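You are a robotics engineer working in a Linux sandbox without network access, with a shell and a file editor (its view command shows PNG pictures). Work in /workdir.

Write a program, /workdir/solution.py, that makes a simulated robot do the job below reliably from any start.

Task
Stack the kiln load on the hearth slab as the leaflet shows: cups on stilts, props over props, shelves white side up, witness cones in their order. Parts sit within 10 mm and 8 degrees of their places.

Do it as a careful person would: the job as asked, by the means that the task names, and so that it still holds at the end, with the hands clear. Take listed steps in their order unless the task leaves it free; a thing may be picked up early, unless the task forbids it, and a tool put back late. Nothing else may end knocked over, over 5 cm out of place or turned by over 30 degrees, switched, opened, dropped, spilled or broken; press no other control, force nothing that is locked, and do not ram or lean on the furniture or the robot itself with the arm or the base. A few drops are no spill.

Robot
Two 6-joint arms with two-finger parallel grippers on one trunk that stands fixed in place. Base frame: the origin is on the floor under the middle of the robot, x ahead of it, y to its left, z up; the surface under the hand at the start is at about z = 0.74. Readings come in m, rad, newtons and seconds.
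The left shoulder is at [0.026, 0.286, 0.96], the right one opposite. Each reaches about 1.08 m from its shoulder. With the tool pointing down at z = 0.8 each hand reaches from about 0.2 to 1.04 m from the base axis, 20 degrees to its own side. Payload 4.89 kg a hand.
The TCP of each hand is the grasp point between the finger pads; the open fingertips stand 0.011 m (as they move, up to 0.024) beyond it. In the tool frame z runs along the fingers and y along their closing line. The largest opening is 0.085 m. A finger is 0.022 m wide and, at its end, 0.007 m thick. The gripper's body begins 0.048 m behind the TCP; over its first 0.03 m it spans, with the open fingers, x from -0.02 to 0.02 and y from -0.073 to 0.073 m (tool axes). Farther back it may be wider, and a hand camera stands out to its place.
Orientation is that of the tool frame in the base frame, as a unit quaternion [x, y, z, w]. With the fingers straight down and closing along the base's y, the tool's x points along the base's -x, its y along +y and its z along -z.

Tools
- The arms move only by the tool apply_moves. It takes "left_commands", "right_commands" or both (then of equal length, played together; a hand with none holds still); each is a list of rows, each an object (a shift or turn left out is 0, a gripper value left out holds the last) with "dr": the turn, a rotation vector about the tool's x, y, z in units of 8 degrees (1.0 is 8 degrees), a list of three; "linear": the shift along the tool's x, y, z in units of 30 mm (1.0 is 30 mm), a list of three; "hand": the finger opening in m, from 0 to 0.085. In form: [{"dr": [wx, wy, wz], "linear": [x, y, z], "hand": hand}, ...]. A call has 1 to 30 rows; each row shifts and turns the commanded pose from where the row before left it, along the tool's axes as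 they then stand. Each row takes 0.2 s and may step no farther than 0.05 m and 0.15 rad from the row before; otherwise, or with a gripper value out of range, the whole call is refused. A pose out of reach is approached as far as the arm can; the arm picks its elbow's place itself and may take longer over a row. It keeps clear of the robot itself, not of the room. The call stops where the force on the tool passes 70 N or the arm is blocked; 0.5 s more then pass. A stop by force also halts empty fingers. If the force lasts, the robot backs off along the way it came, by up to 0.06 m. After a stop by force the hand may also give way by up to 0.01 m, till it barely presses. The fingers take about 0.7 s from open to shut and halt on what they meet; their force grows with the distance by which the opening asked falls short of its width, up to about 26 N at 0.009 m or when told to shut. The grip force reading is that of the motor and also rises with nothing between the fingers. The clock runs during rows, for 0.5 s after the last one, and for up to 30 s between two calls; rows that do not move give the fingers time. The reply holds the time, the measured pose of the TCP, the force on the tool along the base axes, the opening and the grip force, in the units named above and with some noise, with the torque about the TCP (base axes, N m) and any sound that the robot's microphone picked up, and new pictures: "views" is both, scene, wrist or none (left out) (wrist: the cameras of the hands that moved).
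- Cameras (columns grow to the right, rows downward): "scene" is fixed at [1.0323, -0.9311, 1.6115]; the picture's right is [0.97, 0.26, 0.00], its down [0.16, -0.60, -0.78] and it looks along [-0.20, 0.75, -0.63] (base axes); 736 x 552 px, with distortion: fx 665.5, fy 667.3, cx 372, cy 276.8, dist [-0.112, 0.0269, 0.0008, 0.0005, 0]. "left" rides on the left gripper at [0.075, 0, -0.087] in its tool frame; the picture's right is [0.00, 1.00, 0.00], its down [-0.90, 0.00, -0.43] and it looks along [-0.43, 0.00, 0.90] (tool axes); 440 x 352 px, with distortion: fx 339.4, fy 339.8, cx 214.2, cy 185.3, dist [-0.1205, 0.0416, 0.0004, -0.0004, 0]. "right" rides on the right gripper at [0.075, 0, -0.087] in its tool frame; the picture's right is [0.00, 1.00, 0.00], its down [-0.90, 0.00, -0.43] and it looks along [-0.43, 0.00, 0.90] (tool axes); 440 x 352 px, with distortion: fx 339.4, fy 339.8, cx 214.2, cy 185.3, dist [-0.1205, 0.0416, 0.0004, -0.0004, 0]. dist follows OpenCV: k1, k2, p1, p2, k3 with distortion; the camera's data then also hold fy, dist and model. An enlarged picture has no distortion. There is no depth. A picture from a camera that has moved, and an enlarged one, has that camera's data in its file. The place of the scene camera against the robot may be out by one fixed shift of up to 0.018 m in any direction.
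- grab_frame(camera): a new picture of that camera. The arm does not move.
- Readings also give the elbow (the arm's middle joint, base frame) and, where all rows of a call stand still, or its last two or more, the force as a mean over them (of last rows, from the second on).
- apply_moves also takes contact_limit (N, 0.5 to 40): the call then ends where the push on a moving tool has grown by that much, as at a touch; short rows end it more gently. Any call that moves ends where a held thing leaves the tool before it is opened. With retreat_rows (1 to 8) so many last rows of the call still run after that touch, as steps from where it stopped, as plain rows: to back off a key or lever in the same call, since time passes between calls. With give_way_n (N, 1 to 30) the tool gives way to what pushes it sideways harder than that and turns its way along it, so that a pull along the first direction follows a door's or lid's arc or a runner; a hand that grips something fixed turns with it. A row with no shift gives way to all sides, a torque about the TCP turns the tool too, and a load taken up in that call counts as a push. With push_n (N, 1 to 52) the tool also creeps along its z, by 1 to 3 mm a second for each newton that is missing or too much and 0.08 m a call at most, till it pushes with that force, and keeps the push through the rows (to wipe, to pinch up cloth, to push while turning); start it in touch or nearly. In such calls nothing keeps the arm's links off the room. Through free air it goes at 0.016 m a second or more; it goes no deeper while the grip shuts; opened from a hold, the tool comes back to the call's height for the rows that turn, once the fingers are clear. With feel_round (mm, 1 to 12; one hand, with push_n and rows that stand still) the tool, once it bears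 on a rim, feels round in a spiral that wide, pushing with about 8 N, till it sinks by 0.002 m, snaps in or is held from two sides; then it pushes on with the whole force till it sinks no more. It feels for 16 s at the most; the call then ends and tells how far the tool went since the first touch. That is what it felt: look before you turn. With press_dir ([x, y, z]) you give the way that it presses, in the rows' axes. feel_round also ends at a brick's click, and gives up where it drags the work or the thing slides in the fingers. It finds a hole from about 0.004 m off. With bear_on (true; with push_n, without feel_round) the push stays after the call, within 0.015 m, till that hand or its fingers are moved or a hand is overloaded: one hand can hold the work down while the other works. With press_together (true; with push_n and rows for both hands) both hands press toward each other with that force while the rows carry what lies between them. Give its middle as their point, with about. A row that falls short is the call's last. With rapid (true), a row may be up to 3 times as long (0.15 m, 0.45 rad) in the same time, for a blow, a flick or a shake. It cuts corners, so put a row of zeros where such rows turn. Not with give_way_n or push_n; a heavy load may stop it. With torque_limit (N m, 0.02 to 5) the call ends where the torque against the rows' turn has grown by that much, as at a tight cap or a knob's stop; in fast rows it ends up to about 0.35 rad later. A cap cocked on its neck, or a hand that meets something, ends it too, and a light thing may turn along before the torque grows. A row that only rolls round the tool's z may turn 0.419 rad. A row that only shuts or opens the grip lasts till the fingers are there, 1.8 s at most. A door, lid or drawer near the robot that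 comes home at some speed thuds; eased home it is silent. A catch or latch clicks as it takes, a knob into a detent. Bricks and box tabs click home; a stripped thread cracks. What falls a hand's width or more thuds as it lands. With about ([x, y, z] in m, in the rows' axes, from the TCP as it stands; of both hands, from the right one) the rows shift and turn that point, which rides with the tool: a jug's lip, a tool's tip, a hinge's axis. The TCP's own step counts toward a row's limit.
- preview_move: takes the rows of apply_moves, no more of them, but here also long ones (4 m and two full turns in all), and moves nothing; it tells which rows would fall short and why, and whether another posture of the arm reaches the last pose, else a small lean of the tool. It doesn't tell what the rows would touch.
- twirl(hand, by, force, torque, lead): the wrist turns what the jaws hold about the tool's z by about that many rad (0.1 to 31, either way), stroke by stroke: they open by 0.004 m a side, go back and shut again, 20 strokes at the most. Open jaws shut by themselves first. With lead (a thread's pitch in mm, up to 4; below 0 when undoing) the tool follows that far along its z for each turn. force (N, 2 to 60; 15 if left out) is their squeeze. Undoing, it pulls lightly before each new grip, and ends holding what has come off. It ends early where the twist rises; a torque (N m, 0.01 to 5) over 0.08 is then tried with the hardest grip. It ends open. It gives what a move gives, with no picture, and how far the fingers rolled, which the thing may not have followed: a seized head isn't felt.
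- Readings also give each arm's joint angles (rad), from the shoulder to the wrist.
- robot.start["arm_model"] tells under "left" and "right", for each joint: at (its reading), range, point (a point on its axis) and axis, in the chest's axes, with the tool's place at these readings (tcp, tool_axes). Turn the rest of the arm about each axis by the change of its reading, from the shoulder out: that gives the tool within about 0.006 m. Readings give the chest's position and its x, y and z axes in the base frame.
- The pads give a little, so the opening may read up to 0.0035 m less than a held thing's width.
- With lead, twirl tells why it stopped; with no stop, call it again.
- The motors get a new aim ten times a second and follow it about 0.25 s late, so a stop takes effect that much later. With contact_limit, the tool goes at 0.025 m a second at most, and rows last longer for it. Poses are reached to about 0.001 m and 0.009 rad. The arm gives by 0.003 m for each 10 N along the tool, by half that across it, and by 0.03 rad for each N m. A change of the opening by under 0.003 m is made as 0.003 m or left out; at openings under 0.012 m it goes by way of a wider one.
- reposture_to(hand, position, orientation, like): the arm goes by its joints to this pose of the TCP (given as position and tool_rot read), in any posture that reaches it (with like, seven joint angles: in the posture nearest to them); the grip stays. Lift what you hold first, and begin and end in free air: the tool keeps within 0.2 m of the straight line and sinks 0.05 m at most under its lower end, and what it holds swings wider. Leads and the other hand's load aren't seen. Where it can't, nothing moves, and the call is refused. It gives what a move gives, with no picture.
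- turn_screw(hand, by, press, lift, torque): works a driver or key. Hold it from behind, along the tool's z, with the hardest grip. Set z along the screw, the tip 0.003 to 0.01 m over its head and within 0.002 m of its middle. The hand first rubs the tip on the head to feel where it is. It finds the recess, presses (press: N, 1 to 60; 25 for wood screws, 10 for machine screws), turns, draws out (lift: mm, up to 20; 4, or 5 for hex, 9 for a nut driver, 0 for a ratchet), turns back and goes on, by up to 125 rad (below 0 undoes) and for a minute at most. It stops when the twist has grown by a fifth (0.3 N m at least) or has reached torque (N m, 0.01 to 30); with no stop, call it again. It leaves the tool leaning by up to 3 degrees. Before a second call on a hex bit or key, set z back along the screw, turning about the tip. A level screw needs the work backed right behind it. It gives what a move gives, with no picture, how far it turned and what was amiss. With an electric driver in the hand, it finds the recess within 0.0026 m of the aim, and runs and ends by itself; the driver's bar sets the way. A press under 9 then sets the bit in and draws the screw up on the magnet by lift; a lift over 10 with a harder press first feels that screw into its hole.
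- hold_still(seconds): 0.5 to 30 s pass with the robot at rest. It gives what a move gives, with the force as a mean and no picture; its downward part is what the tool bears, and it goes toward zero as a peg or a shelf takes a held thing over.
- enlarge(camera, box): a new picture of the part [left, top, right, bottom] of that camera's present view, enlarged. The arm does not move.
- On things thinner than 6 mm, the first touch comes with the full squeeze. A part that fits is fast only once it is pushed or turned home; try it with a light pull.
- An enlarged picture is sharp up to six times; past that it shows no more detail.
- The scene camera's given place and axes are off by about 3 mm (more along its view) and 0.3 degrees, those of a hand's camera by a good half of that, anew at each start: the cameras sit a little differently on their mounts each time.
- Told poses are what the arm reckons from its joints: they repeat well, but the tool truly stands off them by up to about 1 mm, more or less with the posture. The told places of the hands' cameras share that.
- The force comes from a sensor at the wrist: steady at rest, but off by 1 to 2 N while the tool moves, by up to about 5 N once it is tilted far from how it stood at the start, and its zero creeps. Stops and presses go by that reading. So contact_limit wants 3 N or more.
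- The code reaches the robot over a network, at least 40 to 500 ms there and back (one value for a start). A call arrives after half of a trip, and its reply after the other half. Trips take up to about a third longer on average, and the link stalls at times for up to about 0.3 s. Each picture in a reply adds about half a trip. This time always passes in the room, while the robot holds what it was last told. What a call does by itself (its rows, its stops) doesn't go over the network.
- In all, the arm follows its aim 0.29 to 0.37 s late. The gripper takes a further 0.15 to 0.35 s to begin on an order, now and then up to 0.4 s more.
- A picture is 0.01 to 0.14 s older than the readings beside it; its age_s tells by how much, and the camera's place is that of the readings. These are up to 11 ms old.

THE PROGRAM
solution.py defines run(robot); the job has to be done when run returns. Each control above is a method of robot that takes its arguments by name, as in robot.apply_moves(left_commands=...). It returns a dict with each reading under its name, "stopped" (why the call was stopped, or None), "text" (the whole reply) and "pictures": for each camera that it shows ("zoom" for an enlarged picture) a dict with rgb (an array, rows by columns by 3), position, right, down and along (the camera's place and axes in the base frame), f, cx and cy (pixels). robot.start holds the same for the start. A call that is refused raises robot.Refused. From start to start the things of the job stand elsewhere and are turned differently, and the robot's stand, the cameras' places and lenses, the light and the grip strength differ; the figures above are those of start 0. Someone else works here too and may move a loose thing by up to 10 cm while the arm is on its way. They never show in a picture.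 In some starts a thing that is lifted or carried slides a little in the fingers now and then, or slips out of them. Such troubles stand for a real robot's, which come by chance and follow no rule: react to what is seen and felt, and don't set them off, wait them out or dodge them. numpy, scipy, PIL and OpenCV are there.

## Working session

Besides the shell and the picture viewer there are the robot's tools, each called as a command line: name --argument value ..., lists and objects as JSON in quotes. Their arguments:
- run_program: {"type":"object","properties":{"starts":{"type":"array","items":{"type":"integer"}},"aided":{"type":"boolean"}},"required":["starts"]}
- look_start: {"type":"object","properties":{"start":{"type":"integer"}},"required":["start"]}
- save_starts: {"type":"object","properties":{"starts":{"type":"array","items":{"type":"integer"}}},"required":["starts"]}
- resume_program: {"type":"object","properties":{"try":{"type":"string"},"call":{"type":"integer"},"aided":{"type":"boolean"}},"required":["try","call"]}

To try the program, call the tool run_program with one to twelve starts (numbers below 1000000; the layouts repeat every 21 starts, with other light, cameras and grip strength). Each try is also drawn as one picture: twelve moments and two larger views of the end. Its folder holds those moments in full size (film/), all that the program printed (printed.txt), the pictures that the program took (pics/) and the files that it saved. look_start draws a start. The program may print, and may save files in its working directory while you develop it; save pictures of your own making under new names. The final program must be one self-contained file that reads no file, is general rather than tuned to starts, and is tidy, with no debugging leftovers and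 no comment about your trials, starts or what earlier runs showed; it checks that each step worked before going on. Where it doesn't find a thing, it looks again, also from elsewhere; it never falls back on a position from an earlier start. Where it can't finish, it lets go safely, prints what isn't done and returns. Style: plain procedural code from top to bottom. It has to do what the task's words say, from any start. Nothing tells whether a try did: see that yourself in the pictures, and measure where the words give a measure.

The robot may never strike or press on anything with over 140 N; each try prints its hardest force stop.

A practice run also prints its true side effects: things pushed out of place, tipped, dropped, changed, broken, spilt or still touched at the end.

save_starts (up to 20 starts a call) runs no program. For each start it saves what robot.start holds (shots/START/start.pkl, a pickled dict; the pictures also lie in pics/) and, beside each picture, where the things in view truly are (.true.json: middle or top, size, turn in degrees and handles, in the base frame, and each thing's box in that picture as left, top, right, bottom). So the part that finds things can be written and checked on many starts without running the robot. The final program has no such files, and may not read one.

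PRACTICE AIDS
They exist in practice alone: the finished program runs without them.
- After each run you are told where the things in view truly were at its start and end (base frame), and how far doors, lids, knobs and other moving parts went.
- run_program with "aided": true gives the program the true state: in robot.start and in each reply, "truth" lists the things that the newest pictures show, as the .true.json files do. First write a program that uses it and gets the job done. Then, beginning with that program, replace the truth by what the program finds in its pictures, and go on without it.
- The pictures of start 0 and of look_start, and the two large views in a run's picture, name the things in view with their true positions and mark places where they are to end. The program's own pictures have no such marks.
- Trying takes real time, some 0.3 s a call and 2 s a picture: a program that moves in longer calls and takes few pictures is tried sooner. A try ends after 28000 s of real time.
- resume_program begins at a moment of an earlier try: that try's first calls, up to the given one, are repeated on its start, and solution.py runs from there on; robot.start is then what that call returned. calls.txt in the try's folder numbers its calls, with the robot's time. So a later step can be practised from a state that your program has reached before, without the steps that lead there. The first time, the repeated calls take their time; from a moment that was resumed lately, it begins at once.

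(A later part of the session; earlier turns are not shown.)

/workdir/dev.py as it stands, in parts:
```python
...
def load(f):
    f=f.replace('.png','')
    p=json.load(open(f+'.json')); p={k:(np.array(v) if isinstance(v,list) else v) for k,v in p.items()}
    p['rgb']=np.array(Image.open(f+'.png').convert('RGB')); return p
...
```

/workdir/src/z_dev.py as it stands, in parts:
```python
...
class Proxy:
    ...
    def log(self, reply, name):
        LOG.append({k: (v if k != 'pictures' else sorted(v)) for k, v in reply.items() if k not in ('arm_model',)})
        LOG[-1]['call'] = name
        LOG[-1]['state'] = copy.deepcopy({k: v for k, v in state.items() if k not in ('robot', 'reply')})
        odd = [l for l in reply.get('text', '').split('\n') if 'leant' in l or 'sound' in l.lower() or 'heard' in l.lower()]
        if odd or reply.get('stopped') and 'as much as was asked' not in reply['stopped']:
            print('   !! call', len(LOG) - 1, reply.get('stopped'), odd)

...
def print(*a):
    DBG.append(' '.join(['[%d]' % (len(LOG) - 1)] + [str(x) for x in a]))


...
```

```bash
cd /workdir; cat src/f_look.py src/c_world.py
```

```text
# ---------------------------------------------------------------- getting about

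# The arm's joints on either side of the wrist's stretched-out posture, with the fingers level and inward.
CROSSING = {'right': np.array([0.0, 0.45, 1.5, 1.95 - np.pi / 2, 0.3, np.pi / 2]),
            'left': np.array([0.35, 0.45, 1.5, 1.95 - np.pi / 2, 0.3, np.pi / 2])}


def checked(reply):
    if reply['stopped']:
        raise RuntimeError('a move was stopped: %s' % reply['stopped'])
    return reply


def arrived(reply, hand, p, R):
    """Makes sure that a move ended at its aim. An aim that the arm fell short of is shunned from then on."""
    checked(reply)
    for waited in (False, True):
        if np.linalg.norm(pose(hand)[0] - p) < 0.005 and np.abs(pose(hand)[1] - R).max() < 0.06:
            return
        if not waited:
            checked(send(hand, [{}] * 4))
    state['shunned'][hand].append((p, R))
    raise RuntimeError('the %s arm fell short' % hand)


def hand_balls(hand, width=0.0):
    """Balls that cover a hand, opened at least this wide, and what it holds, with room for that to slide down."""
    balls = [gripper_balls(max(width, opening(hand)))]
    if hand in state['held']:
        name, p, R = state['held'][hand]
        slide = form_of(name)['height'] - GRIPS[kind(name)][1] - 0.012
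        balls += [held_balls(name, p - down * R[:, 2], R) for down in {0.0, max(slide, 0.0)}]
    return np.concatenate(balls)


def cross(hand):
    """Passes the stretched-out posture of the wrist, which rows cannot."""
    q = CROSSING[hand] * [1, 1, 1, 1, np.sign(joints(hand)[4]), np.sign(joints(hand)[5])]
    travel(hand, q)
    q[4] = -q[4]
    p, R = forward(hand, q)[:2]
    checked(noted(state['robot'].reposture_to(hand=hand, position=list(p), like=list(np.insert(q, 2, 0)),
                                              orientation=list(Rotation.from_matrix(R).as_quat()))))


def travel(hand, q, width=None, **options):
    """Takes an arm to these joint angles by a free way, and sets its opening to the width."""
    if q[4] * joints(hand)[4] < 0:
        cross(hand)
    way = find_way(hand, joints(hand), q, hand_balls(hand, width or 0.0), obstacles(hand))
    if way is None:
        raise RuntimeError('the %s arm has no free way' % hand)
    reply = follow(hand, way, 0.7 if hand in state['held'] else 1.0, width, **options)
    arrived(reply, hand, *forward(hand, q)[:2])


def shift_to(hand, p, R=None, step=0.01, **options):
    R = pose(hand)[1] if R is None else R
    arrived(straight(hand, p, R, step, **options), hand, p, R)


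def backed_off(hand, stance, direction, least, width=0.0):
    """Joint angles at least that far from a stance, and as far as it takes to be well clear of everything."""
    p, R, flipped = stance
    q, ok = inverse(hand, p + np.arange(least, 0.115, 0.01)[:, None] * direction, R, flipped)
    q = q[:max(1, np.argmin(np.r_[ok, False]))]
    return q[np.argmax(np.minimum(arm_gap(hand, q, hand_balls(hand, width), obstacles(hand)), 0.018))]


def back_off(hand, direction, least, **options):
    q = backed_off(hand, (*pose(hand), joints(hand)[4] < 0), direction, least)
    shift_to(hand, forward(hand, q)[0], **options)


def leave_shelving():
    """Swings the left arm inward from its shoulder, so that its wrist can pass the shelving's corner."""
    travel('left', np.r_[TUCKED[0], joints('left')[1:]])


def park(hand):
    if np.abs(joints(hand) - TUCKED).max() > 0.05:
        travel(hand, TUCKED)


# ---------------------------------------------------------------- looking

# What the first pictures look at (bench frame), from how far, how steeply, and toward which heading.
SURVEY = [((0.85, 0.42, 0.74), 0.48, 65, 30), ((0.89, 0.66, 0.83), 0.42, 50, 45), ((0.8, 0.66, 0.83), 0.42, 60, 15),
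          ((0.55, 0.78, 0.87), 0.58, 42, 45), ((0.56, 0.66, 0.74), 0.42, 70, 45), ((0.29, 0.69, 0.74), 0.45, 65, 60),
          ((0.3, 0.45, 0.74), 0.48, 70, 45), ((0.55, 0.4, 0.74), 0.48, 70, 45)]
# Where small and large things may stand while their places are not known.
LOW_ZONE = solid(BENCH @ [0.6, 0.53, 0.76], BENCH, [0.48, 0.41, 0.06])
HIGH_ZONES = [solid(BENCH @ [0.62, 0.82, 0.88], BENCH, [0.3, 0.12, 0.16]),
              solid(BENCH @ [0.85, 0.62, 0.82], BENCH, [0.15, 0.2, 0.1])]


def picture_of(hand):
    """The view of a hand's camera, from the last reply if that has one."""
    if hand not in state['reply'].get('pictures', {}):
        state['reply'] = dict(state['reply'], pictures=state['robot'].grab_frame(camera=hand)['pictures'])
    return prepared(state['reply']['pictures'][hand], hand)


def enlarged(hand, points):
    """A new, enlarged picture of the part of a hand's view that shows these points."""
    lens = state['lens'][hand]
    pixels = project(lens, carried(*lens['tool'], carried(*inverted(*pose(hand)), points))) - BORDER
    half = FRAME / 2 * np.clip(((1.1 * np.ptp(pixels, axis=0) + 24) / FRAME).max(), 0.17, 0.99)
    middle = np.clip((pixels.min(0) + pixels.max(0)) / 2, half, FRAME - half)
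    reply = state['robot'].enlarge(camera=hand, box=[int(v) for v in np.r_[middle - half, middle + half]])
    return prepared(reply['pictures']['zoom'], hand)


def viewpoints(hand, target, away, slope, bearing, but=()):
    """Joint angles from which the hand's camera sees the target, about that steeply and toward that heading."""
    yaw, tilt = (a.ravel() for a in np.meshgrid(np.radians(np.arange(0, 360, 15)), np.radians(np.arange(-50, 41, 5))))
    R = pointing(yaw, tilt)
    sight = R @ about(1, 0.08 - CAMERA_LEAN) @ UP
    q, ok = inverse(hand, target - away * sight - R @ CAMERA_PLACE, R)
    ok &= (q[:, 2] > 0.35) & ~hidden(target, target - away * sight, thing_bodies(but))
    wanted = about(2, np.radians(bearing)) @ about(1, np.radians(90 + slope)) @ UP
    cost = 3 * np.linalg.norm(sight - wanted, axis=1) + 0.5 * np.abs(wrap(yaw - np.radians(bearing)))
    bodies = obstacles(hand)
    for k in np.argsort(cost):
        if ok[k] and arm_gap(hand, q[k], gripper_balls(WIDEST), bodies) > 0.03:
            yield q[k]


def view(hand, target, away, slope, bearing, but=KINDS):
    """Takes the hand's camera to where it sees the target. Gives a list of that one picture, or an empty one."""
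    if joints(hand)[4] < 0:
        cross(hand)
    for farther in (0.0, 0.06, 0.12):
        for q in islice(viewpoints(hand, target, away + farther, slope, bearing, but), 6):
            if find_way(hand, joints(hand), q, gripper_balls(WIDEST), obstacles(hand)):
                travel(hand, q, WIDEST, views='wrist')
                return [picture_of(hand)]
    return []


def survey(round_):
    """Pictures from all over the table, from other places in each round."""
    side, pictures = (0, 1, -1)[round_ % 3], []
    park('left')
    for target, away, slope, bearing in SURVEY:
        target = BENCH @ np.add(target, [0.05 * side, 0.04 * side, 0])
        pictures += view('right', target, away, slope, bearing + 25 * side)
    return pictures


def unseen():
    return [name for name in KINDS if name not in state['places'] and name not in held_names()]


def held_names():
    return [name for name, *_ in state['held'].values()]


def get_to_know():
    """Finds the things on the table and how the cameras sit. Till then the arms keep high above it."""
    state['unknown'], pictures = [LOW_ZONE] + HIGH_ZONES, []
    for round_ in range(3):
        pictures += survey(round_)
        find_fixtures(pictures)
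        if all(name in state['places'] for name in ('slab', 'leaflet', 'rack')):
            break
    else:
        raise RuntimeError('the slab, the leaflet or the rack was not found')
    state['unknown'] = [LOW_ZONE]
    for hand in HANDS[::-1]:
        park(other(hand))
        middle = state['places']['slab'][0] + 0.03 * UP
        close = [picture for bearing in (20, 110, 200, -70) for picture in view(hand, middle, 0.3, 65, bearing)]
        state['places']['slab'] = calibrate(hand, close)
    for picture in pictures:
        remount(picture)
    refit_fixtures(pictures)
    pictures += close
    for round_ in (1, 2, 3):
        find_parts(pictures)
        if not unseen() or round_ == 3:
            break
        pictures += survey(round_)
    map_table(pictures)
    state['unknown'] = []


def unsafe_zones():
    """Where a part may stand or lie while its place is not known."""
    slab = state['places'].get('slab') or state['lost']['slab']
    return [LOW_ZONE, solid(slab[0] + 0.1 * UP, slab[1], [0.11, 0.11, 0.11])] if unseen() else []


def take_stock():
    """Checks the things round the last lost part, or else round the load. Then looks for all that are missing,
    from other sides and at last all over the table."""
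    pictures = []
    for round_ in range(4):
        state['unknown'] = unsafe_zones()
        park('left')
        traces = [state['lost'][name][0] for name in unseen() if name in state['lost']]
        spot = traces[-1] if traces else state['places']['slab'][0]
        on_load = 'slab' in state['places'] and np.linalg.norm((spot - state['places']['slab'][0])[:2]) < 0.12
        target = np.r_[spot[:2], TABLE + (0.07 if on_load else 0.01)]
        if round_ < 2:
            new = [picture for bearing in ((45, -25, 115), (170, 80, 10, -80))[round_]
                   for picture in view('right', target, 0.38 - 0.06 * round_, 58 + 8 * round_, bearing)]
        else:
            new = survey(round_ + 1)
        if not new:
            continue
        pictures = pictures[:7] + new
        check_places(new)
        find_fixtures(pictures)
        for picture in new if 'slab' in state['places'] else []:
            tone_down_slab(picture)
        for name in set(SHELVES) & set(unseen()):
            find_shelf(name, pictures)
        find_parts(pictures, True, 0.57 - 0.04 * round_)
        print('   looked', round_, unseen())  #D
        if not unseen():
            break
    state['unknown'] = unsafe_zones()


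# ---------------------------------------------------------------- the room and the things in it

BENCH = about(2, -np.pi / 4)
LEAFLET_LEAN = about(0, np.radians(62))
ON_EDGE = about(1, np.pi / 2)
# The shape and the colour of each thing.
KINDS = {
    'leaflet': ('leaflet', 'print'), 'slab': ('slab', 'cream'), 'rack': ('rack', 'tan'),
    'first shelf': ('shelf', None), 'second shelf': ('shelf', None),
    'first stilt': ('stilt', 'white'), 'second stilt': ('stilt', 'white'),
    'blue cup': ('cup', 'blue'), 'green cup': ('cup', 'green'),
    'holder': ('holder', 'terracotta'), 'dish': ('dish', 'terracotta'),
    'first tall prop': ('tall prop', 'tan'), 'second tall prop': ('tall prop', 'tan'),
    'third tall prop': ('tall prop', 'tan'),
    'first short prop': ('short prop', 'black'), 'second short prop': ('short prop', 'black'),
    'third short prop': ('short prop', 'black'),
    'yellow cone': ('cone', 'yellow'), 'pink cone': ('cone', 'pink'), 'purple cone': ('cone', 'purple'),
}


def kind(name):
    return KINDS[name][0]


def form_of(name):
    return SHAPES[kind(name)]


def on_table(points):
    """Which points lie over the part of the table that this job takes up."""
    local = points[..., :2] @ BENCH[:2, :2]
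    return (np.abs(local - [0.6, 0.53]) < [0.48, 0.41]).all(-1)


def room():
    """The table, the wall, the shelving beside the left arm, and the robot's own trunk."""
    return [solid(BENCH @ [0.9, 0.53, TABLE - 0.1], BENCH, [0.78, 0.41, 0.1], margin=0.02),
            solid(BENCH @ [0.5, 1.06, 1.2], BENCH, [1.5, 0.1, 1.2]),
            solid(BENCH @ [state['table end'] - 0.6517, 0.801, 1.0], BENCH, [0.5, 0.2, 1.0], margin=0.012),
            solid([-0.09, 0, 1.1], np.eye(3), [0.035, 0.035, 0.45], True),
            solid([-0.05, 0, 1.65], np.eye(3), [0.12, 0.13, 0.15]),
            solid([0.0, 0, 0.7], np.eye(3), [0.17, 0.53, 0.1])]


def body_of(name, p, R):
    form = form_of(name)
    half = np.abs(form['corners']).max(0) * [1, 1, 0.5]
    if form['folds'] in (0, 3):
        half[:2] = form['radius']
    if kind(name) == 'stilt':
        half[2] += 0.002
    return dict(solid(p + R[:, 2] * half[2], R, half, form['folds'] in (0, 3), 0.02), name=name)


def thing_bodies(but=(), places=None):
    places = state['places'] if places is None else places
    return [body_of(name, *place) for name, place in places.items() if name not in but]


def screens(name):
    """The bodies that may hide a part of this thing."""
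    held = [body_of(part, *joined(*pose(hand), *grip)) for hand, (part, *grip) in state['held'].items()]
    return thing_bodies([name]) + held


def obstacles(hand):
    return room() + other_arm(hand) + state['clutter'] + state['unknown'] + thing_bodies()
```

```bash
cd /workdir; ls runs | tail -3; ls runs/056_start283; sed -n 232,256p runs/056_start283/calls.txt | cut -c1-260
```

```text
056_start289
056_start290
056_start291
calls.txt
dbg.txt
film
film.png
log.pkl
pics
printed.txt
solution.py
232 759.6 s apply_moves
233 763.4 s apply_moves
234 768.9 s apply_moves
235 786.5 s apply_moves
236 789.5 s apply_moves
237 793.0 s apply_moves
238 795.7 s apply_moves
239 798.0 s apply_moves
240 809.6 s apply_moves
241 812.0 s apply_moves
242 814.0 s reposture_to
243 817.8 s apply_moves
244 822.4 s apply_moves
245 838.1 s apply_moves
246 840.9 s apply_moves
247 843.2 s apply_moves
248 845.7 s apply_moves
249 848.2 s apply_moves
250 848.9 s grab_frame
251 857.0 s apply_moves
252 861.5 s apply_moves
253 864.4 s apply_moves
254 866.4 s reposture_to
255 871.1 s apply_moves
256 874.9 s apply_moves
```

```bash
cd /workdir; cat vdev.py | head -60; cat ev2.py; python3 ev2.py 056 283 | head -30; ls runs/056_start283/pics | tail -40
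```

```text
import sys; sys.path.insert(0,'/workdir')
from dev import *
import solution as S
from scipy.spatial.transform import Rotation
MOUNT=np.array([[0,1,0],[-.9028,0,-.43],[-.43,0,.9028]]).T
def reset(): S.state.update(places={},clutter=[],grey={},mount={h:np.zeros(6) for h in S.HANDS},held={},lens={},unknown=[],lost={},riders={},shunned={h:[] for h in S.HANDS},**{'table end':0.141})
reset()
def pic(f,cam=None,opening=.085):
    r=load(f); c=cam or ('left' if 'left' in f else 'right')
    R=Rotation.from_matrix(np.array([r['right'],r['down'],r['along']]).T@MOUNT.T)
    o=S.other(c); q=np.array([0.3, -0.9, 2.0, 1.1, 1.57, 0.3]); po,Ro=S.forward(o,q)[:2]
    S.state['reply']={c+'_position':r['position']-R.as_matrix()@S.CAMERA_PLACE,c+'_tool_rot':R.as_quat(),c+'_opening':opening,
       o+'_position':po,o+'_tool_rot':Rotation.from_matrix(Ro).as_quat(),o+'_opening':.085,o+'_joint angles':np.insert(q,2,0)}
    return S.prepared(r,c)
def logged(d,n,cam):
    """picture of call n in a recorded try"""
    L=pickle.load(open(d+'/log.pkl','rb')); S.state['reply']=L[n]
    f=glob.glob(f'{d}/pics/{n:03d}_*.png'); f=[x for x in f if cam in x or 'zoom' in x][0]
    return S.prepared(load(f),cam)
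def draw(P,form,p,R,k=2,im=None,col=(0,255,255)):
    if im is None: im=cv2.resize(P['rgb'].astype(np.uint8),None,fx=k,fy=k,interpolation=cv2.INTER_CUBIC)
    pts,n,o=S.edge_points(form,p,R,P)
    for u,v in (S.project(P,S.carried(p,R,pts))+.5)*k-.5:
        if abs(u)<1e4 and abs(v)<1e4: cv2.circle(im,(int(round(u)),int(round(v))),1 if k>1.5 else 0,col,-1)
    return im
def overlay(P,k=1,places=None):
    im=None
    for n,(p,R) in (places or S.state['places']).items(): im=draw(P,S.form_of(n),p,R,k,im)
    for b in S.state['clutter']:
        uv=(S.project(P,S.carried(b['centre'],b['R'],S.oblong(*b['half'][:2],-b['half'][2])))+.5)*k
        if np.abs(uv).max()<3000: cv2.polylines(im,[uv.astype(np.int32)],True,(255,0,255),1)
    return im
def yaw(R): return np.degrees(np.arctan2(R[1,0],R[0,0]))
def old_survey(s):
    d=glob.glob(f'/workdir/runs/0[01][09]_start{s}')[0]
    return [pic(f) for f in sorted(glob.glob(d+'/pics/*.png')) if 'scene' not in f and '000_' not in f]
TN={'slab':'hearth slab','tall prop':'tall kiln prop','short prop':'short kiln prop','stilt':'kiln stilt','cup':'chalky espresso cup','shelf':'kiln shelf','holder':'cone holder','cone':'witness cone'}
def terr(s,kind,p,R):
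    c=p+R[:,2]*S.SHAPES[kind]['height']/2
    T=[t for t in truth(s) if t['name']==TN.get(kind)]
    if not T: return None
    t=min(T,key=lambda t:np.linalg.norm(c-t['centre'])); f=S.SHAPES[kind]['folds']
    y=yaw(R) if kind!='shelf' else np.degrees(S.heading(R[:,2]))
    return np.linalg.norm((c-t['centre'])[:2])*1000, (S.wrap(y-t['yaw'],360/(f if kind!='shelf' else 1)) if f else 0)
def recorded(d,upto=999):
    """all whole pictures of a recorded try, in order"""
    L=pickle.load(open(d+'/log.pkl','rb')); out=[]
    for n,r in enumerate(L[:upto]):
        for cam in r.get('pictures',[]):
            if cam in ('left','right'):
                S.state['reply']=r; out.append(S.prepared(load(f'{d}/pics/{n:03d}_{cam}'),cam))
    return out
def survey(s):
    reset(); d=glob.glob(f'/workdir/runs/02[45]_start{s+21}')[0]
    L=pickle.load(open(d+'/log.pkl','rb')); F=sorted(glob.glob(d+'/pics/*_right.png'))[1:]; R=[r for r in L[1:] if r.get('pictures')]
    out=[]
    for f,r in zip(F,R): S.state['reply']=r; out.append(S.prepared(load(f),'right'))
    return out
class Run:
    """a recorded try: pictures by call number, with the program's state at that call"""
import sys,glob,pickle,numpy as np
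from scipy.spatial.transform import Rotation
np.set_printoptions(precision=1,suppress=True,linewidth=200)
def events(d):
    L=pickle.load(open(d+'/log.pkl','rb')); known=[]; out=[]; last=None; rel={}
    for n,r in enumerate(L):
        if 'right_position' in r: last=r
        T=r.get('truth') or []
        held={h:v[0] for h,v in r['state'].get('held',{}).items()}
        for h in ('left','right'):
            if h not in held or 'right_position' not in r:
                if h not in held: rel.pop(h,None)
                continue
            p=np.array(r[h+'_position']); R=Rotation.from_quat(r[h+'_tool_rot']).as_matrix()
            key=held[h].split()[-1]
            C=[t for t in T if key in t['name'] and np.linalg.norm(t['centre']-p)<0.11]
            if C:
                t=min(C,key=lambda t:np.linalg.norm(t['centre']-p)); x=(t['centre']-p)@R*1000
                if h in rel and rel[h][0]==held[h] and np.linalg.norm(x-rel[h][1])>2.5: out.append(f'{n} t={r["t"]} {held[h]} slid {x-rel[h][1]} base {R@(x-rel[h][1])} tilt {t["tilt"]} open {r[h+"_opening"]}')
                rel[h]=(held[h],x)
        used=set()
        new=[]
        for t in T:
            c=np.array(t['centre']); K=[k for k in range(len(known)) if known[k]['name']==t['name'] and np.linalg.norm(c-known[k]['centre'])<0.0025 and abs(known[k]['tilt']-t['tilt'])<4 and k not in used]
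            if K: used.add(K[0])
            else: new.append(t)
        for t in new:
            c=np.array(t['centre']); K=[k for k in range(len(known)) if known[k]['name']==t['name'] and k not in used]
            total={'tall kiln prop':3,'short kiln prop':3,'witness cone':3,'kiln stilt':2,'chalky espresso cup':2,'kiln shelf':2}.get(t['name'],1)
            near=any(np.linalg.norm(c-last[h+'_position'])<0.11 and held[h].split()[-1] in t['name'] for h in held)
            if sum(k['name']==t['name'] for k in known)<total and not near: known.append(t); used.add(len(known)-1); continue
            if not K: continue
            k=min(K,key=lambda k:np.linalg.norm(c-known[k]['centre'])-0.5*known[k].get('near',0))
            if not near and not known[k].get('near'): out.append(f'{n} t={last["t"]} {t["name"]} moved {known[k]["centre"]} -> {t["centre"]} yaw {known[k]["yaw"]}->{t["yaw"]} tilt {t["tilt"]}')
            known[k]=dict(t,near=near); used.add(k)
        for k in used:
            if not held: known[k]['near']=False
        if r.get('stopped') and 'as much' not in r['stopped']: out.append(f'{n} t={r["t"]} {held} '+r['stopped'][:70])
        for l in r.get('text','').split('\n'):
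            if any(w in l for w in('sound','thud','leant','click','heard')): out.append(f'{n} '+l[:150])
    return out
if __name__=='__main__':
    for d in sorted(glob.glob('/workdir/runs/%s_start%s'%(sys.argv[1],sys.argv[2] if len(sys.argv)>2 else '*'))):
        print(d[-11:]); print('\n'.join('   '+e for e in events(d)))
56_start283
   187 t=627.9 purple cone slid [  7.7   0.1 -41.7] base [-1.   0.9 42.4] tilt 0 open 0.0141
   189 t=630.3 purple cone slid [-2.7 -0.3 -0.2] base [-1.4  2.2 -0.4] tilt 0 open 0.0141
   190 t=633.0 purple cone slid [  6.4   0.6 -28.4] base [-0.3 -0.6 29.1] tilt 0 open 0.0141
   191 t=635.0 purple cone slid [ 0.2 -0.3 -2.6] base [-0.   0.4  2.6] tilt 0 open 0.0141
   193 t=639.1 purple cone slid [ 3.4  2.3 12. ] base [  1.4  -2.5 -12.4] tilt 0 open 0.0141
   194 t=643.6 purple cone slid [  0.7  -1.7 -14.1] base [-0.1  2.6 14. ] tilt 0 open 0.0141
   240 t=809.6 short kiln prop moved [0.712, 0.039, 0.869] -> [0.707, 0.078, 0.869] yaw 145.0->128.0 tilt 0
   240 t=809.6 short kiln prop moved [0.789, -0.052, 0.869] -> [0.755, -0.031, 0.869] yaw -60.0->-77.0 tilt 0
   240 t=809.6 cone holder moved [0.783, 0.024, 0.85] -> [0.772, 0.043, 0.85] yaw -51.0->-68.0 tilt 0
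   240 t=809.6 witness cone moved [0.764, 0.047, 0.868] -> [0.759, 0.069, 0.868] yaw 72.0->54.0 tilt 0
   240 t=809.6 witness cone moved [0.784, 0.023, 0.868] -> [0.771, 0.041, 0.868] yaw -170.0->173.0 tilt 0
   248 t=845.7 tall kiln prop moved [0.789, -0.053, 0.803] -> [0.871, -0.104, 0.753] yaw -111.0->-135.0 tilt 90
   248 t=845.7 short kiln prop moved [0.707, 0.078, 0.869] -> [0.716, 0.05, 0.873] yaw 128.0->126.0 tilt 9
   248 t=845.7 tall kiln prop moved [0.711, 0.039, 0.803] -> [0.713, 0.035, 0.804] yaw 38.0->38.0 tilt 9
   248 t=845.7 short kiln prop moved [0.755, -0.031, 0.869] -> [0.759, -0.06, 0.855] yaw -77.0->-80.0 tilt 9
   248 t=845.7 tall kiln prop moved [0.842, 0.071, 0.803] -> [0.843, 0.069, 0.803] yaw 135.0->135.0 tilt 5
   248 t=845.7 short kiln prop moved [0.842, 0.07, 0.869] -> [0.849, 0.037, 0.867] yaw -98.0->-118.0 tilt 9
   248 t=845.7 chalky espresso cup moved [0.829, 0.003, 0.804] -> [0.832, -0.021, 0.803] yaw 158.0->157.0 tilt 9
   248 t=845.7 kiln shelf moved [0.786, 0.048, 0.839] -> [0.805, -0.003, 0.892] yaw -156.0->-143.0 tilt 9
   248 t=845.7 cone holder moved [0.772, 0.043, 0.85] -> [0.778, 0.016, 0.847] yaw -68.0->-70.0 tilt 9
   248 t=845.7 witness cone moved [0.771, 0.041, 0.868] -> [0.768, 0.039, 0.869] yaw 173.0->52.0 tilt 9
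   248 t=845.7 witness cone moved [0.759, 0.069, 0.868] -> [0.778, 0.011, 0.864] yaw 54.0->170.0 tilt 9
   287 t=1099.4 witness cone moved [0.768, 0.039, 0.869] -> [0.787, -0.014, 0.86] yaw 52.0->170.0 tilt 9
315_right.json
315_right.png
316_right.json
316_right.png
317_right.json
317_right.png
318_right.json
318_right.png
319_right.json
319_right.png
320_right.json
320_right.png
321_right.json
321_right.png
322_right.json
322_right.png
324_right.json
324_right.png
325_right.json
325_right.png
326_right.json
326_right.png
327_right.json
327_right.png
328_right.json
328_right.png
329_right.json
329_right.png
330_right.json
330_right.png
331_right.json
331_right.png
332_right.json
332_right.png
334_right.json
334_right.png
335_right.json
335_right.png
337_scene.json
337_scene.png
```

View /workdir/runs/056_start283/film.png

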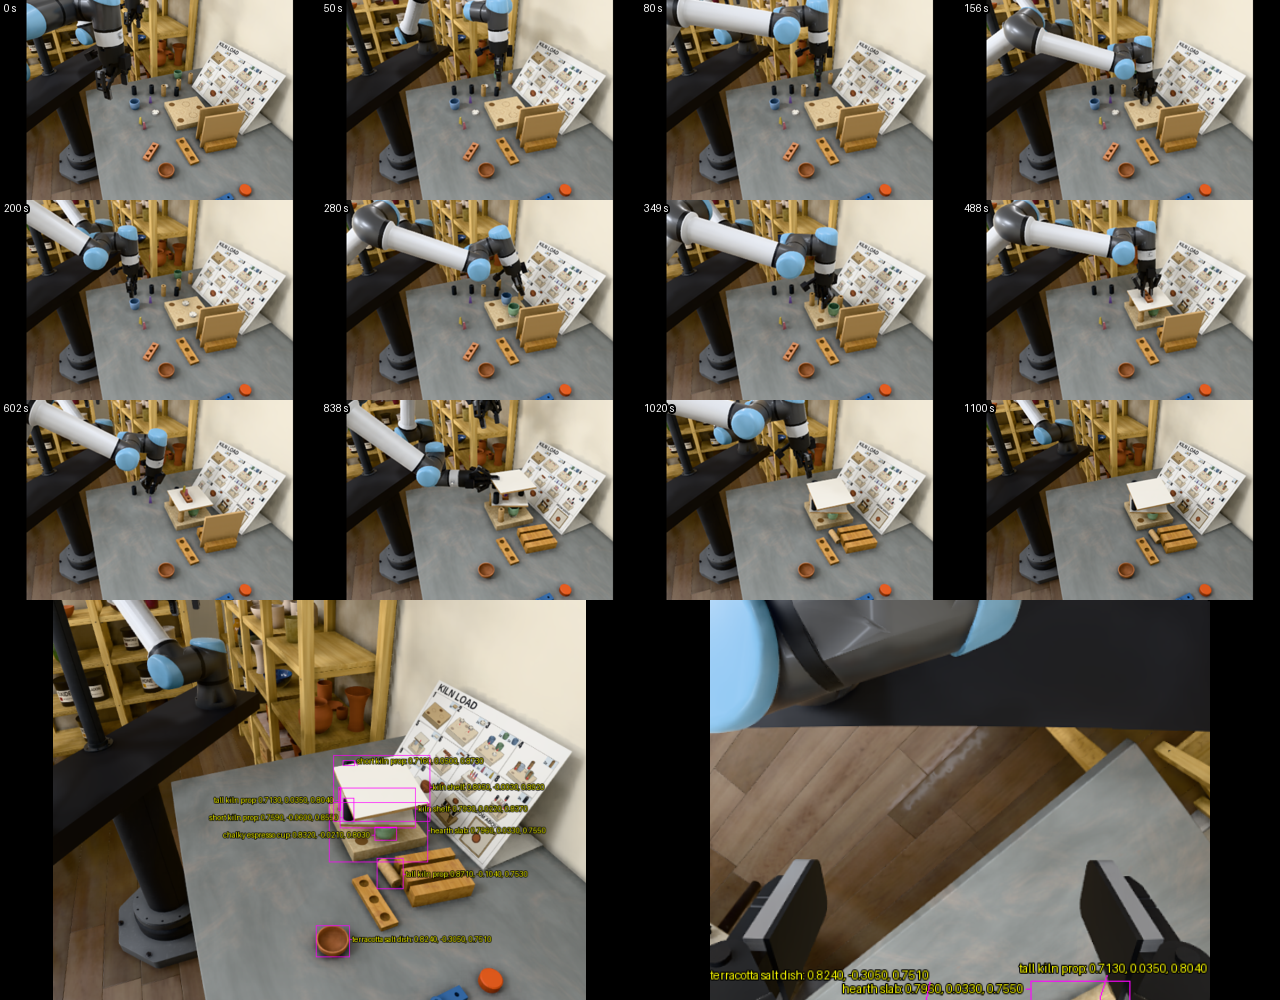

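```bash
cd /workdir; sed -n 60,90p vdev.py; cat src/z_dev.py; python3 - <<'E'
import pickle,numpy as np
from scipy.spatial.transform import Rotation
np.set_printoptions(precision=3,suppress=True,linewidth=200)
L=pickle.load(open('runs/056_start283/log.pkl','rb'))
for n in range(236,249):
    r=L[n]
    if 'right_position' not in r: continue
    R=Rotation.from_quat(r['right_tool_rot']).as_matrix()
    print(n,r['t'],r['right_position'],'x',R[:,0],'z',R[:,2],r['right_force'],r['right_ft_torque'],r['right_opening'],r.get('stopped'))
    for t in r.get('truth') or []:
        if 'shelf' in t['name']: print('      ',t)
print(L[240].keys())
E
```

```text
    """a recorded try: pictures by call number, with the program's state at that call"""
    def __init__(s,d):
        s.d=glob.glob(f'/workdir/runs/{d}*')[0]; s.L=pickle.load(open(s.d+'/log.pkl','rb'))
        F=sorted(glob.glob(s.d+'/pics/*.png')); nums=sorted({os.path.basename(f).split('_')[0] for f in F},key=int)
        s.num=dict(zip([n for n,r in enumerate(s.L) if r.get('pictures')],nums))
    def at(s,n,later=0):
        import copy
        S.state.update(copy.deepcopy(s.L[min(n+later,len(s.L)-1)]['state']))
        k=n
        while 'right_position' not in s.L[k]: k-=1
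        S.state['reply']=s.L[k]
    def pic(s,n,cam=None,later=0):
        s.at(n,later); c=s.L[n]['pictures']; name='zoom' if 'zoom' in c else (cam or c[0])
        raw=load(f'{s.d}/pics/{s.num[n]}_{name}')
        if name=='zoom': cam=min(S.HANDS,key=lambda h:np.linalg.norm(S.pose(h)[0]-raw['position']))
        else: cam=name
        return S.prepared(raw,cam)


import pickle, time, copy, traceback, zlib, base64
RESUME = None
import sys
DROP, DROP_SHARE, DROPPED, LUCK = (), 0.5, [], np.random.default_rng()
np.set_printoptions(precision=1, suppress=True, linewidth=200)
LOG = []


class Proxy:
    def __init__(self, robot):
        self.robot, self.start, self.Refused = robot, robot.start, robot.Refused
        if not LOG:
            self.log(robot.start, 'start')

    def log(self, reply, name):
        LOG.append({k: (v if k != 'pictures' else sorted(v)) for k, v in reply.items() if k not in ('arm_model',)})
        LOG[-1]['call'] = name
        LOG[-1]['state'] = copy.deepcopy({k: v for k, v in state.items() if k not in ('robot', 'reply')})
        odd = [l for l in reply.get('text', '').split('\n') if 'leant' in l or 'sound' in l.lower() or 'heard' in l.lower()]
        if odd or reply.get('stopped') and 'as much as was asked' not in reply['stopped']:
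            print('   !! call', len(LOG) - 1, reply.get('stopped'), odd)

    def __getattr__(self, name):
        def call(**k):
            hand = next((h for h in state.get('held', {}) if h + '_commands' in k), None)
            drop = False
            if DROP and hand and 'contact_limit' not in k and sys._getframe(2).f_code.co_name == 'follow':
                part, rows = state['held'][hand][0], k[hand + '_commands']
                if any(w in part for w in DROP) and part not in DROPPED and len(rows) > 6:
                    DROPPED.append(part)
                    if LUCK.random() < DROP_SHARE:
                        drop, n = True, LUCK.integers(0, len(rows) - 1)
                        rows = rows[:n + 3]
                        rows[n] = dict(rows[n], hand=min(0.085, opening(hand) + 0.012))
                        k[hand + '_commands'] = rows
            reply = getattr(self.robot, name)(**k)
            if drop:
                reply = dict(reply, stopped='TEST DROP ' + part)
            self.log(reply, name)
            return reply
        return call


_run, _print = run, print


DBG = []


def print(*a):
    DBG.append(' '.join(['[%d]' % (len(LOG) - 1)] + [str(x) for x in a]))


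def run(robot):
    try:
        if robot.start['t'] > 1 and RESUME:
            state.update(pickle.loads(zlib.decompress(base64.b64decode(RESUME))), robot=Proxy(robot))
            noted(robot.start)
            stack()
            finish()
        else:
            _run(Proxy(robot))
    except Exception:
        print('CRASH', traceback.format_exc())
    finally:
        try:
            Proxy(robot).grab_frame(camera='scene')
        except Exception:
            pass
        pickle.dump(LOG, open('log.pkl', 'wb'))
        print('cpu', round(time.process_time(), 1))
        open('dbg.txt', 'w').write('\n'.join(DBG) + '\n')
        _print('\n'.join([l[:110] for l in DBG if ('Trouble' in l or 'CRASH' in l) and 'TEST' not in l][:4] + [DBG[-2][-200:]]))
236 789.5 [0.9314, -0.1274, 0.9417] x [-0.751 -0.561 -0.349] z [ 0.297  0.185 -0.937] [0.1, -0.8, 1.6] [0.05, 0.04, 0.06] 0.0229 None
       {'name': 'kiln shelf', 'centre': [0.796, 0.033, 0.839], 'size': [0.16, 0.16, 0.009], 'yaw': -139.0, 'tilt': 0, 'foot_top_z': [0.835, 0.844]}
       {'name': 'kiln shelf', 'centre': [0.97, -0.1, 0.826], 'size': [0.16, 0.16, 0.009], 'yaw': -53.0, 'tilt': 90, 'foot_top_z': [0.746, 0.906]}
237 793.0 [0.9461, -0.118, 0.8944] x [-0.755 -0.555 -0.349] z [ 0.299  0.182 -0.937] [0.5, -1.1, 1.2] [0.11, 0.09, 0.09] 0.0229 None
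       {'name': 'kiln shelf', 'centre': [0.796, 0.033, 0.839], 'size': [0.16, 0.16, 0.009], 'yaw': -139.0, 'tilt': 0, 'foot_top_z': [0.835, 0.844]}
       {'name': 'kiln shelf', 'centre': [0.97, -0.1, 0.826], 'size': [0.16, 0.16, 0.009], 'yaw': -53.0, 'tilt': 90, 'foot_top_z': [0.746, 0.906]}
238 795.7 [0.9459, -0.1178, 0.8945] x [-0.758 -0.552 -0.348] z [ 0.292  0.19  -0.937] [-0.1, 1.1, 1.3] [0.36, 0.3, 0.14] 0.0089 None
       {'name': 'kiln shelf', 'centre': [0.796, 0.033, 0.839], 'size': [0.16, 0.16, 0.009], 'yaw': -139.0, 'tilt': 0, 'foot_top_z': [0.835, 0.844]}
       {'name': 'kiln shelf', 'centre': [0.971, -0.101, 0.826], 'size': [0.16, 0.16, 0.009], 'yaw': 127.0, 'tilt': 90, 'foot_top_z': [0.746, 0.906]}
239 798.0 [0.9458, -0.1184, 0.9546] x [-0.757 -0.556 -0.343] z [ 0.294  0.18  -0.939] [0.8, -0.9, -3.5] [0.01, 0.22, 0.05] 0.0089 None
       {'name': 'kiln shelf', 'centre': [0.796, 0.033, 0.839], 'size': [0.16, 0.16, 0.009], 'yaw': -139.0, 'tilt': 0, 'foot_top_z': [0.835, 0.844]}
       {'name': 'kiln shelf', 'centre': [0.971, -0.102, 0.886], 'size': [0.16, 0.16, 0.009], 'yaw': 113.0, 'tilt': 91, 'foot_top_z': [0.806, 0.967]}
240 809.6 [0.5304, -0.0671, 1.0538] x [-0.849 -0.514 -0.124] z [-0.486  0.851 -0.201] [3.8, 1.6, -9.0] [0.29, 0.29, 0.62] 0.0089 None
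       {'name': 'kiln shelf', 'centre': [0.786, 0.048, 0.839], 'size': [0.16, 0.16, 0.009], 'yaw': -156.0, 'tilt': 0, 'foot_top_z': [0.835, 0.844]}
       {'name': 'kiln shelf', 'centre': [0.5, -0.002, 1.039], 'size': [0.16, 0.16, 0.009], 'yaw': -39.0, 'tilt': 14, 'foot_top_z': [1.012, 1.066]}
241 812.0 [0.5383, -0.0538, 1.0966] x [-0.956 -0.295 -0.002] z [-0.295  0.956  0.001] [4.5, 1.2, -8.7] [0.31, 0.1, 0.73] 0.0089 None
       {'name': 'kiln shelf', 'centre': [0.786, 0.048, 0.839], 'size': [0.16, 0.16, 0.009], 'yaw': -156.0, 'tilt': 0, 'foot_top_z': [0.835, 0.844]}
       {'name': 'kiln shelf', 'centre': [0.522, 0.018, 1.096], 'size': [0.16, 0.16, 0.009], 'yaw': -53.0, 'tilt': 0, 'foot_top_z': [1.091, 1.101]}
242 814.0 [0.6807, -0.055, 1.0972] x [-0.955  0.295  0.007] z [0.295 0.956 0.   ] [4.2, -0.2, -5.9] [-0.04, 0.04, 0.64] 0.0089 None
       {'name': 'kiln shelf', 'centre': [0.786, 0.048, 0.839], 'size': [0.16, 0.16, 0.009], 'yaw': -156.0, 'tilt': 0, 'foot_top_z': [0.835, 0.844]}
       {'name': 'kiln shelf', 'centre': [0.708, 0.014, 1.096], 'size': [0.16, 0.16, 0.009], 'yaw': -87.0, 'tilt': 1, 'foot_top_z': [1.09, 1.102]}
243 817.8 [0.7475, -0.0161, 0.9308] x [-0.346  0.938 -0.001] z [0.938 0.346 0.001] [3.2, -2.5, -2.8] [-0.12, 0.48, 0.58] 0.0089 None
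       {'name': 'kiln shelf', 'centre': [0.786, 0.048, 0.839], 'size': [0.16, 0.16, 0.009], 'yaw': -156.0, 'tilt': 0, 'foot_top_z': [0.835, 0.844]}
       {'name': 'kiln shelf', 'centre': [0.819, 0.004, 0.929], 'size': [0.16, 0.16, 0.009], 'yaw': -139.0, 'tilt': 0, 'foot_top_z': [0.924, 0.935]}
244 822.4 [0.7475, -0.0161, 0.9308] x [-0.346  0.938 -0.003] z [0.938 0.346 0.002] [2.5, -2.0, -2.4] [-0.18, 0.53, 0.46] 0.0089 None
       {'name': 'kiln shelf', 'centre': [0.786, 0.048, 0.839], 'size': [0.16, 0.16, 0.009], 'yaw': -156.0, 'tilt': 0, 'foot_top_z': [0.835, 0.844]}
       {'name': 'kiln shelf', 'centre': [0.819, 0.004, 0.929], 'size': [0.16, 0.16, 0.009], 'yaw': -139.0, 'tilt': 0, 'foot_top_z': [0.924, 0.935]}
245 838.1 [0.725, 0.0138, 0.9306] x [-0.346  0.938 -0.003] z [0.938 0.346 0.002] [2.9, -2.8, -2.3] [-0.17, 0.55, 0.58] 0.0089 None
       {'name': 'kiln shelf', 'centre': [0.786, 0.048, 0.839], 'size': [0.16, 0.16, 0.009], 'yaw': -156.0, 'tilt': 0, 'foot_top_z': [0.835, 0.844]}
       {'name': 'kiln shelf', 'centre': [0.797, 0.034, 0.929], 'size': [0.16, 0.16, 0.009], 'yaw': -139.0, 'tilt': 0, 'foot_top_z': [0.924, 0.934]}
246 840.9 [0.7254, 0.0133, 0.9029] x [-0.337  0.941 -0.002] z [0.941 0.337 0.002] [3.0, -2.1, -2.0] [-0.18, 0.62, 0.5] 0.0089 None
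       {'name': 'kiln shelf', 'centre': [0.786, 0.048, 0.839], 'size': [0.16, 0.16, 0.009], 'yaw': -156.0, 'tilt': 0, 'foot_top_z': [0.835, 0.844]}
       {'name': 'kiln shelf', 'centre': [0.797, 0.033, 0.902], 'size': [0.16, 0.16, 0.009], 'yaw': -140.0, 'tilt': 0, 'foot_top_z': [0.896, 0.907]}
247 843.2 [0.7254, 0.0136, 0.8994] x [-0.339  0.941  0.001] z [0.941 0.339 0.008] [3.6, -2.1, -0.1] [-0.03, 0.33, 0.54] 0.0089 stopped in row 7 (right hand): the force on the tool changed by as much as was asked; the commanded pose now lies on the row's line, as far along as the tool got
       {'name': 'kiln shelf', 'centre': [0.786, 0.048, 0.839], 'size': [0.16, 0.16, 0.009], 'yaw': -157.0, 'tilt': 0, 'foot_top_z': [0.835, 0.844]}
       {'name': 'kiln shelf', 'centre': [0.797, 0.033, 0.899], 'size': [0.16, 0.16, 0.009], 'yaw': -140.0, 'tilt': 0, 'foot_top_z': [0.894, 0.903]}
248 845.7 [0.7254, 0.0136, 0.8997] x [-0.339  0.941  0.   ] z [ 0.941  0.339 -0.002] [3.3, -2.3, 1.8] [-0.04, 0.22, 0.53] 0.0237 None
       {'name': 'kiln shelf', 'centre': [0.793, 0.022, 0.837], 'size': [0.16, 0.16, 0.009], 'yaw': -159.0, 'tilt': 9, 'foot_top_z': [0.819, 0.854]}
       {'name': 'kiln shelf', 'centre': [0.805, -0.003, 0.892], 'size': [0.16, 0.16, 0.009], 'yaw': -143.0, 'tilt': 9, 'foot_top_z': [0.872, 0.912]}
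dict_keys(['stopped', 'text', 't', 'left_position', 'left_tool_rot', 'left_force', 'left_ft_torque', 'left_opening', 'left_grip_force', 'left_joint angles', 'left_elbow', 'right_position', 'right_tool_rot', 'right_force', 'right_ft_torque', 'right_opening', 'right_grip_force', 'right_joint angles', 'right_elbow', "right joints allow a turn about the tool's z of", 'chest position', 'chest axes', 'truth', 'pictures', 'call', 'state'])
```

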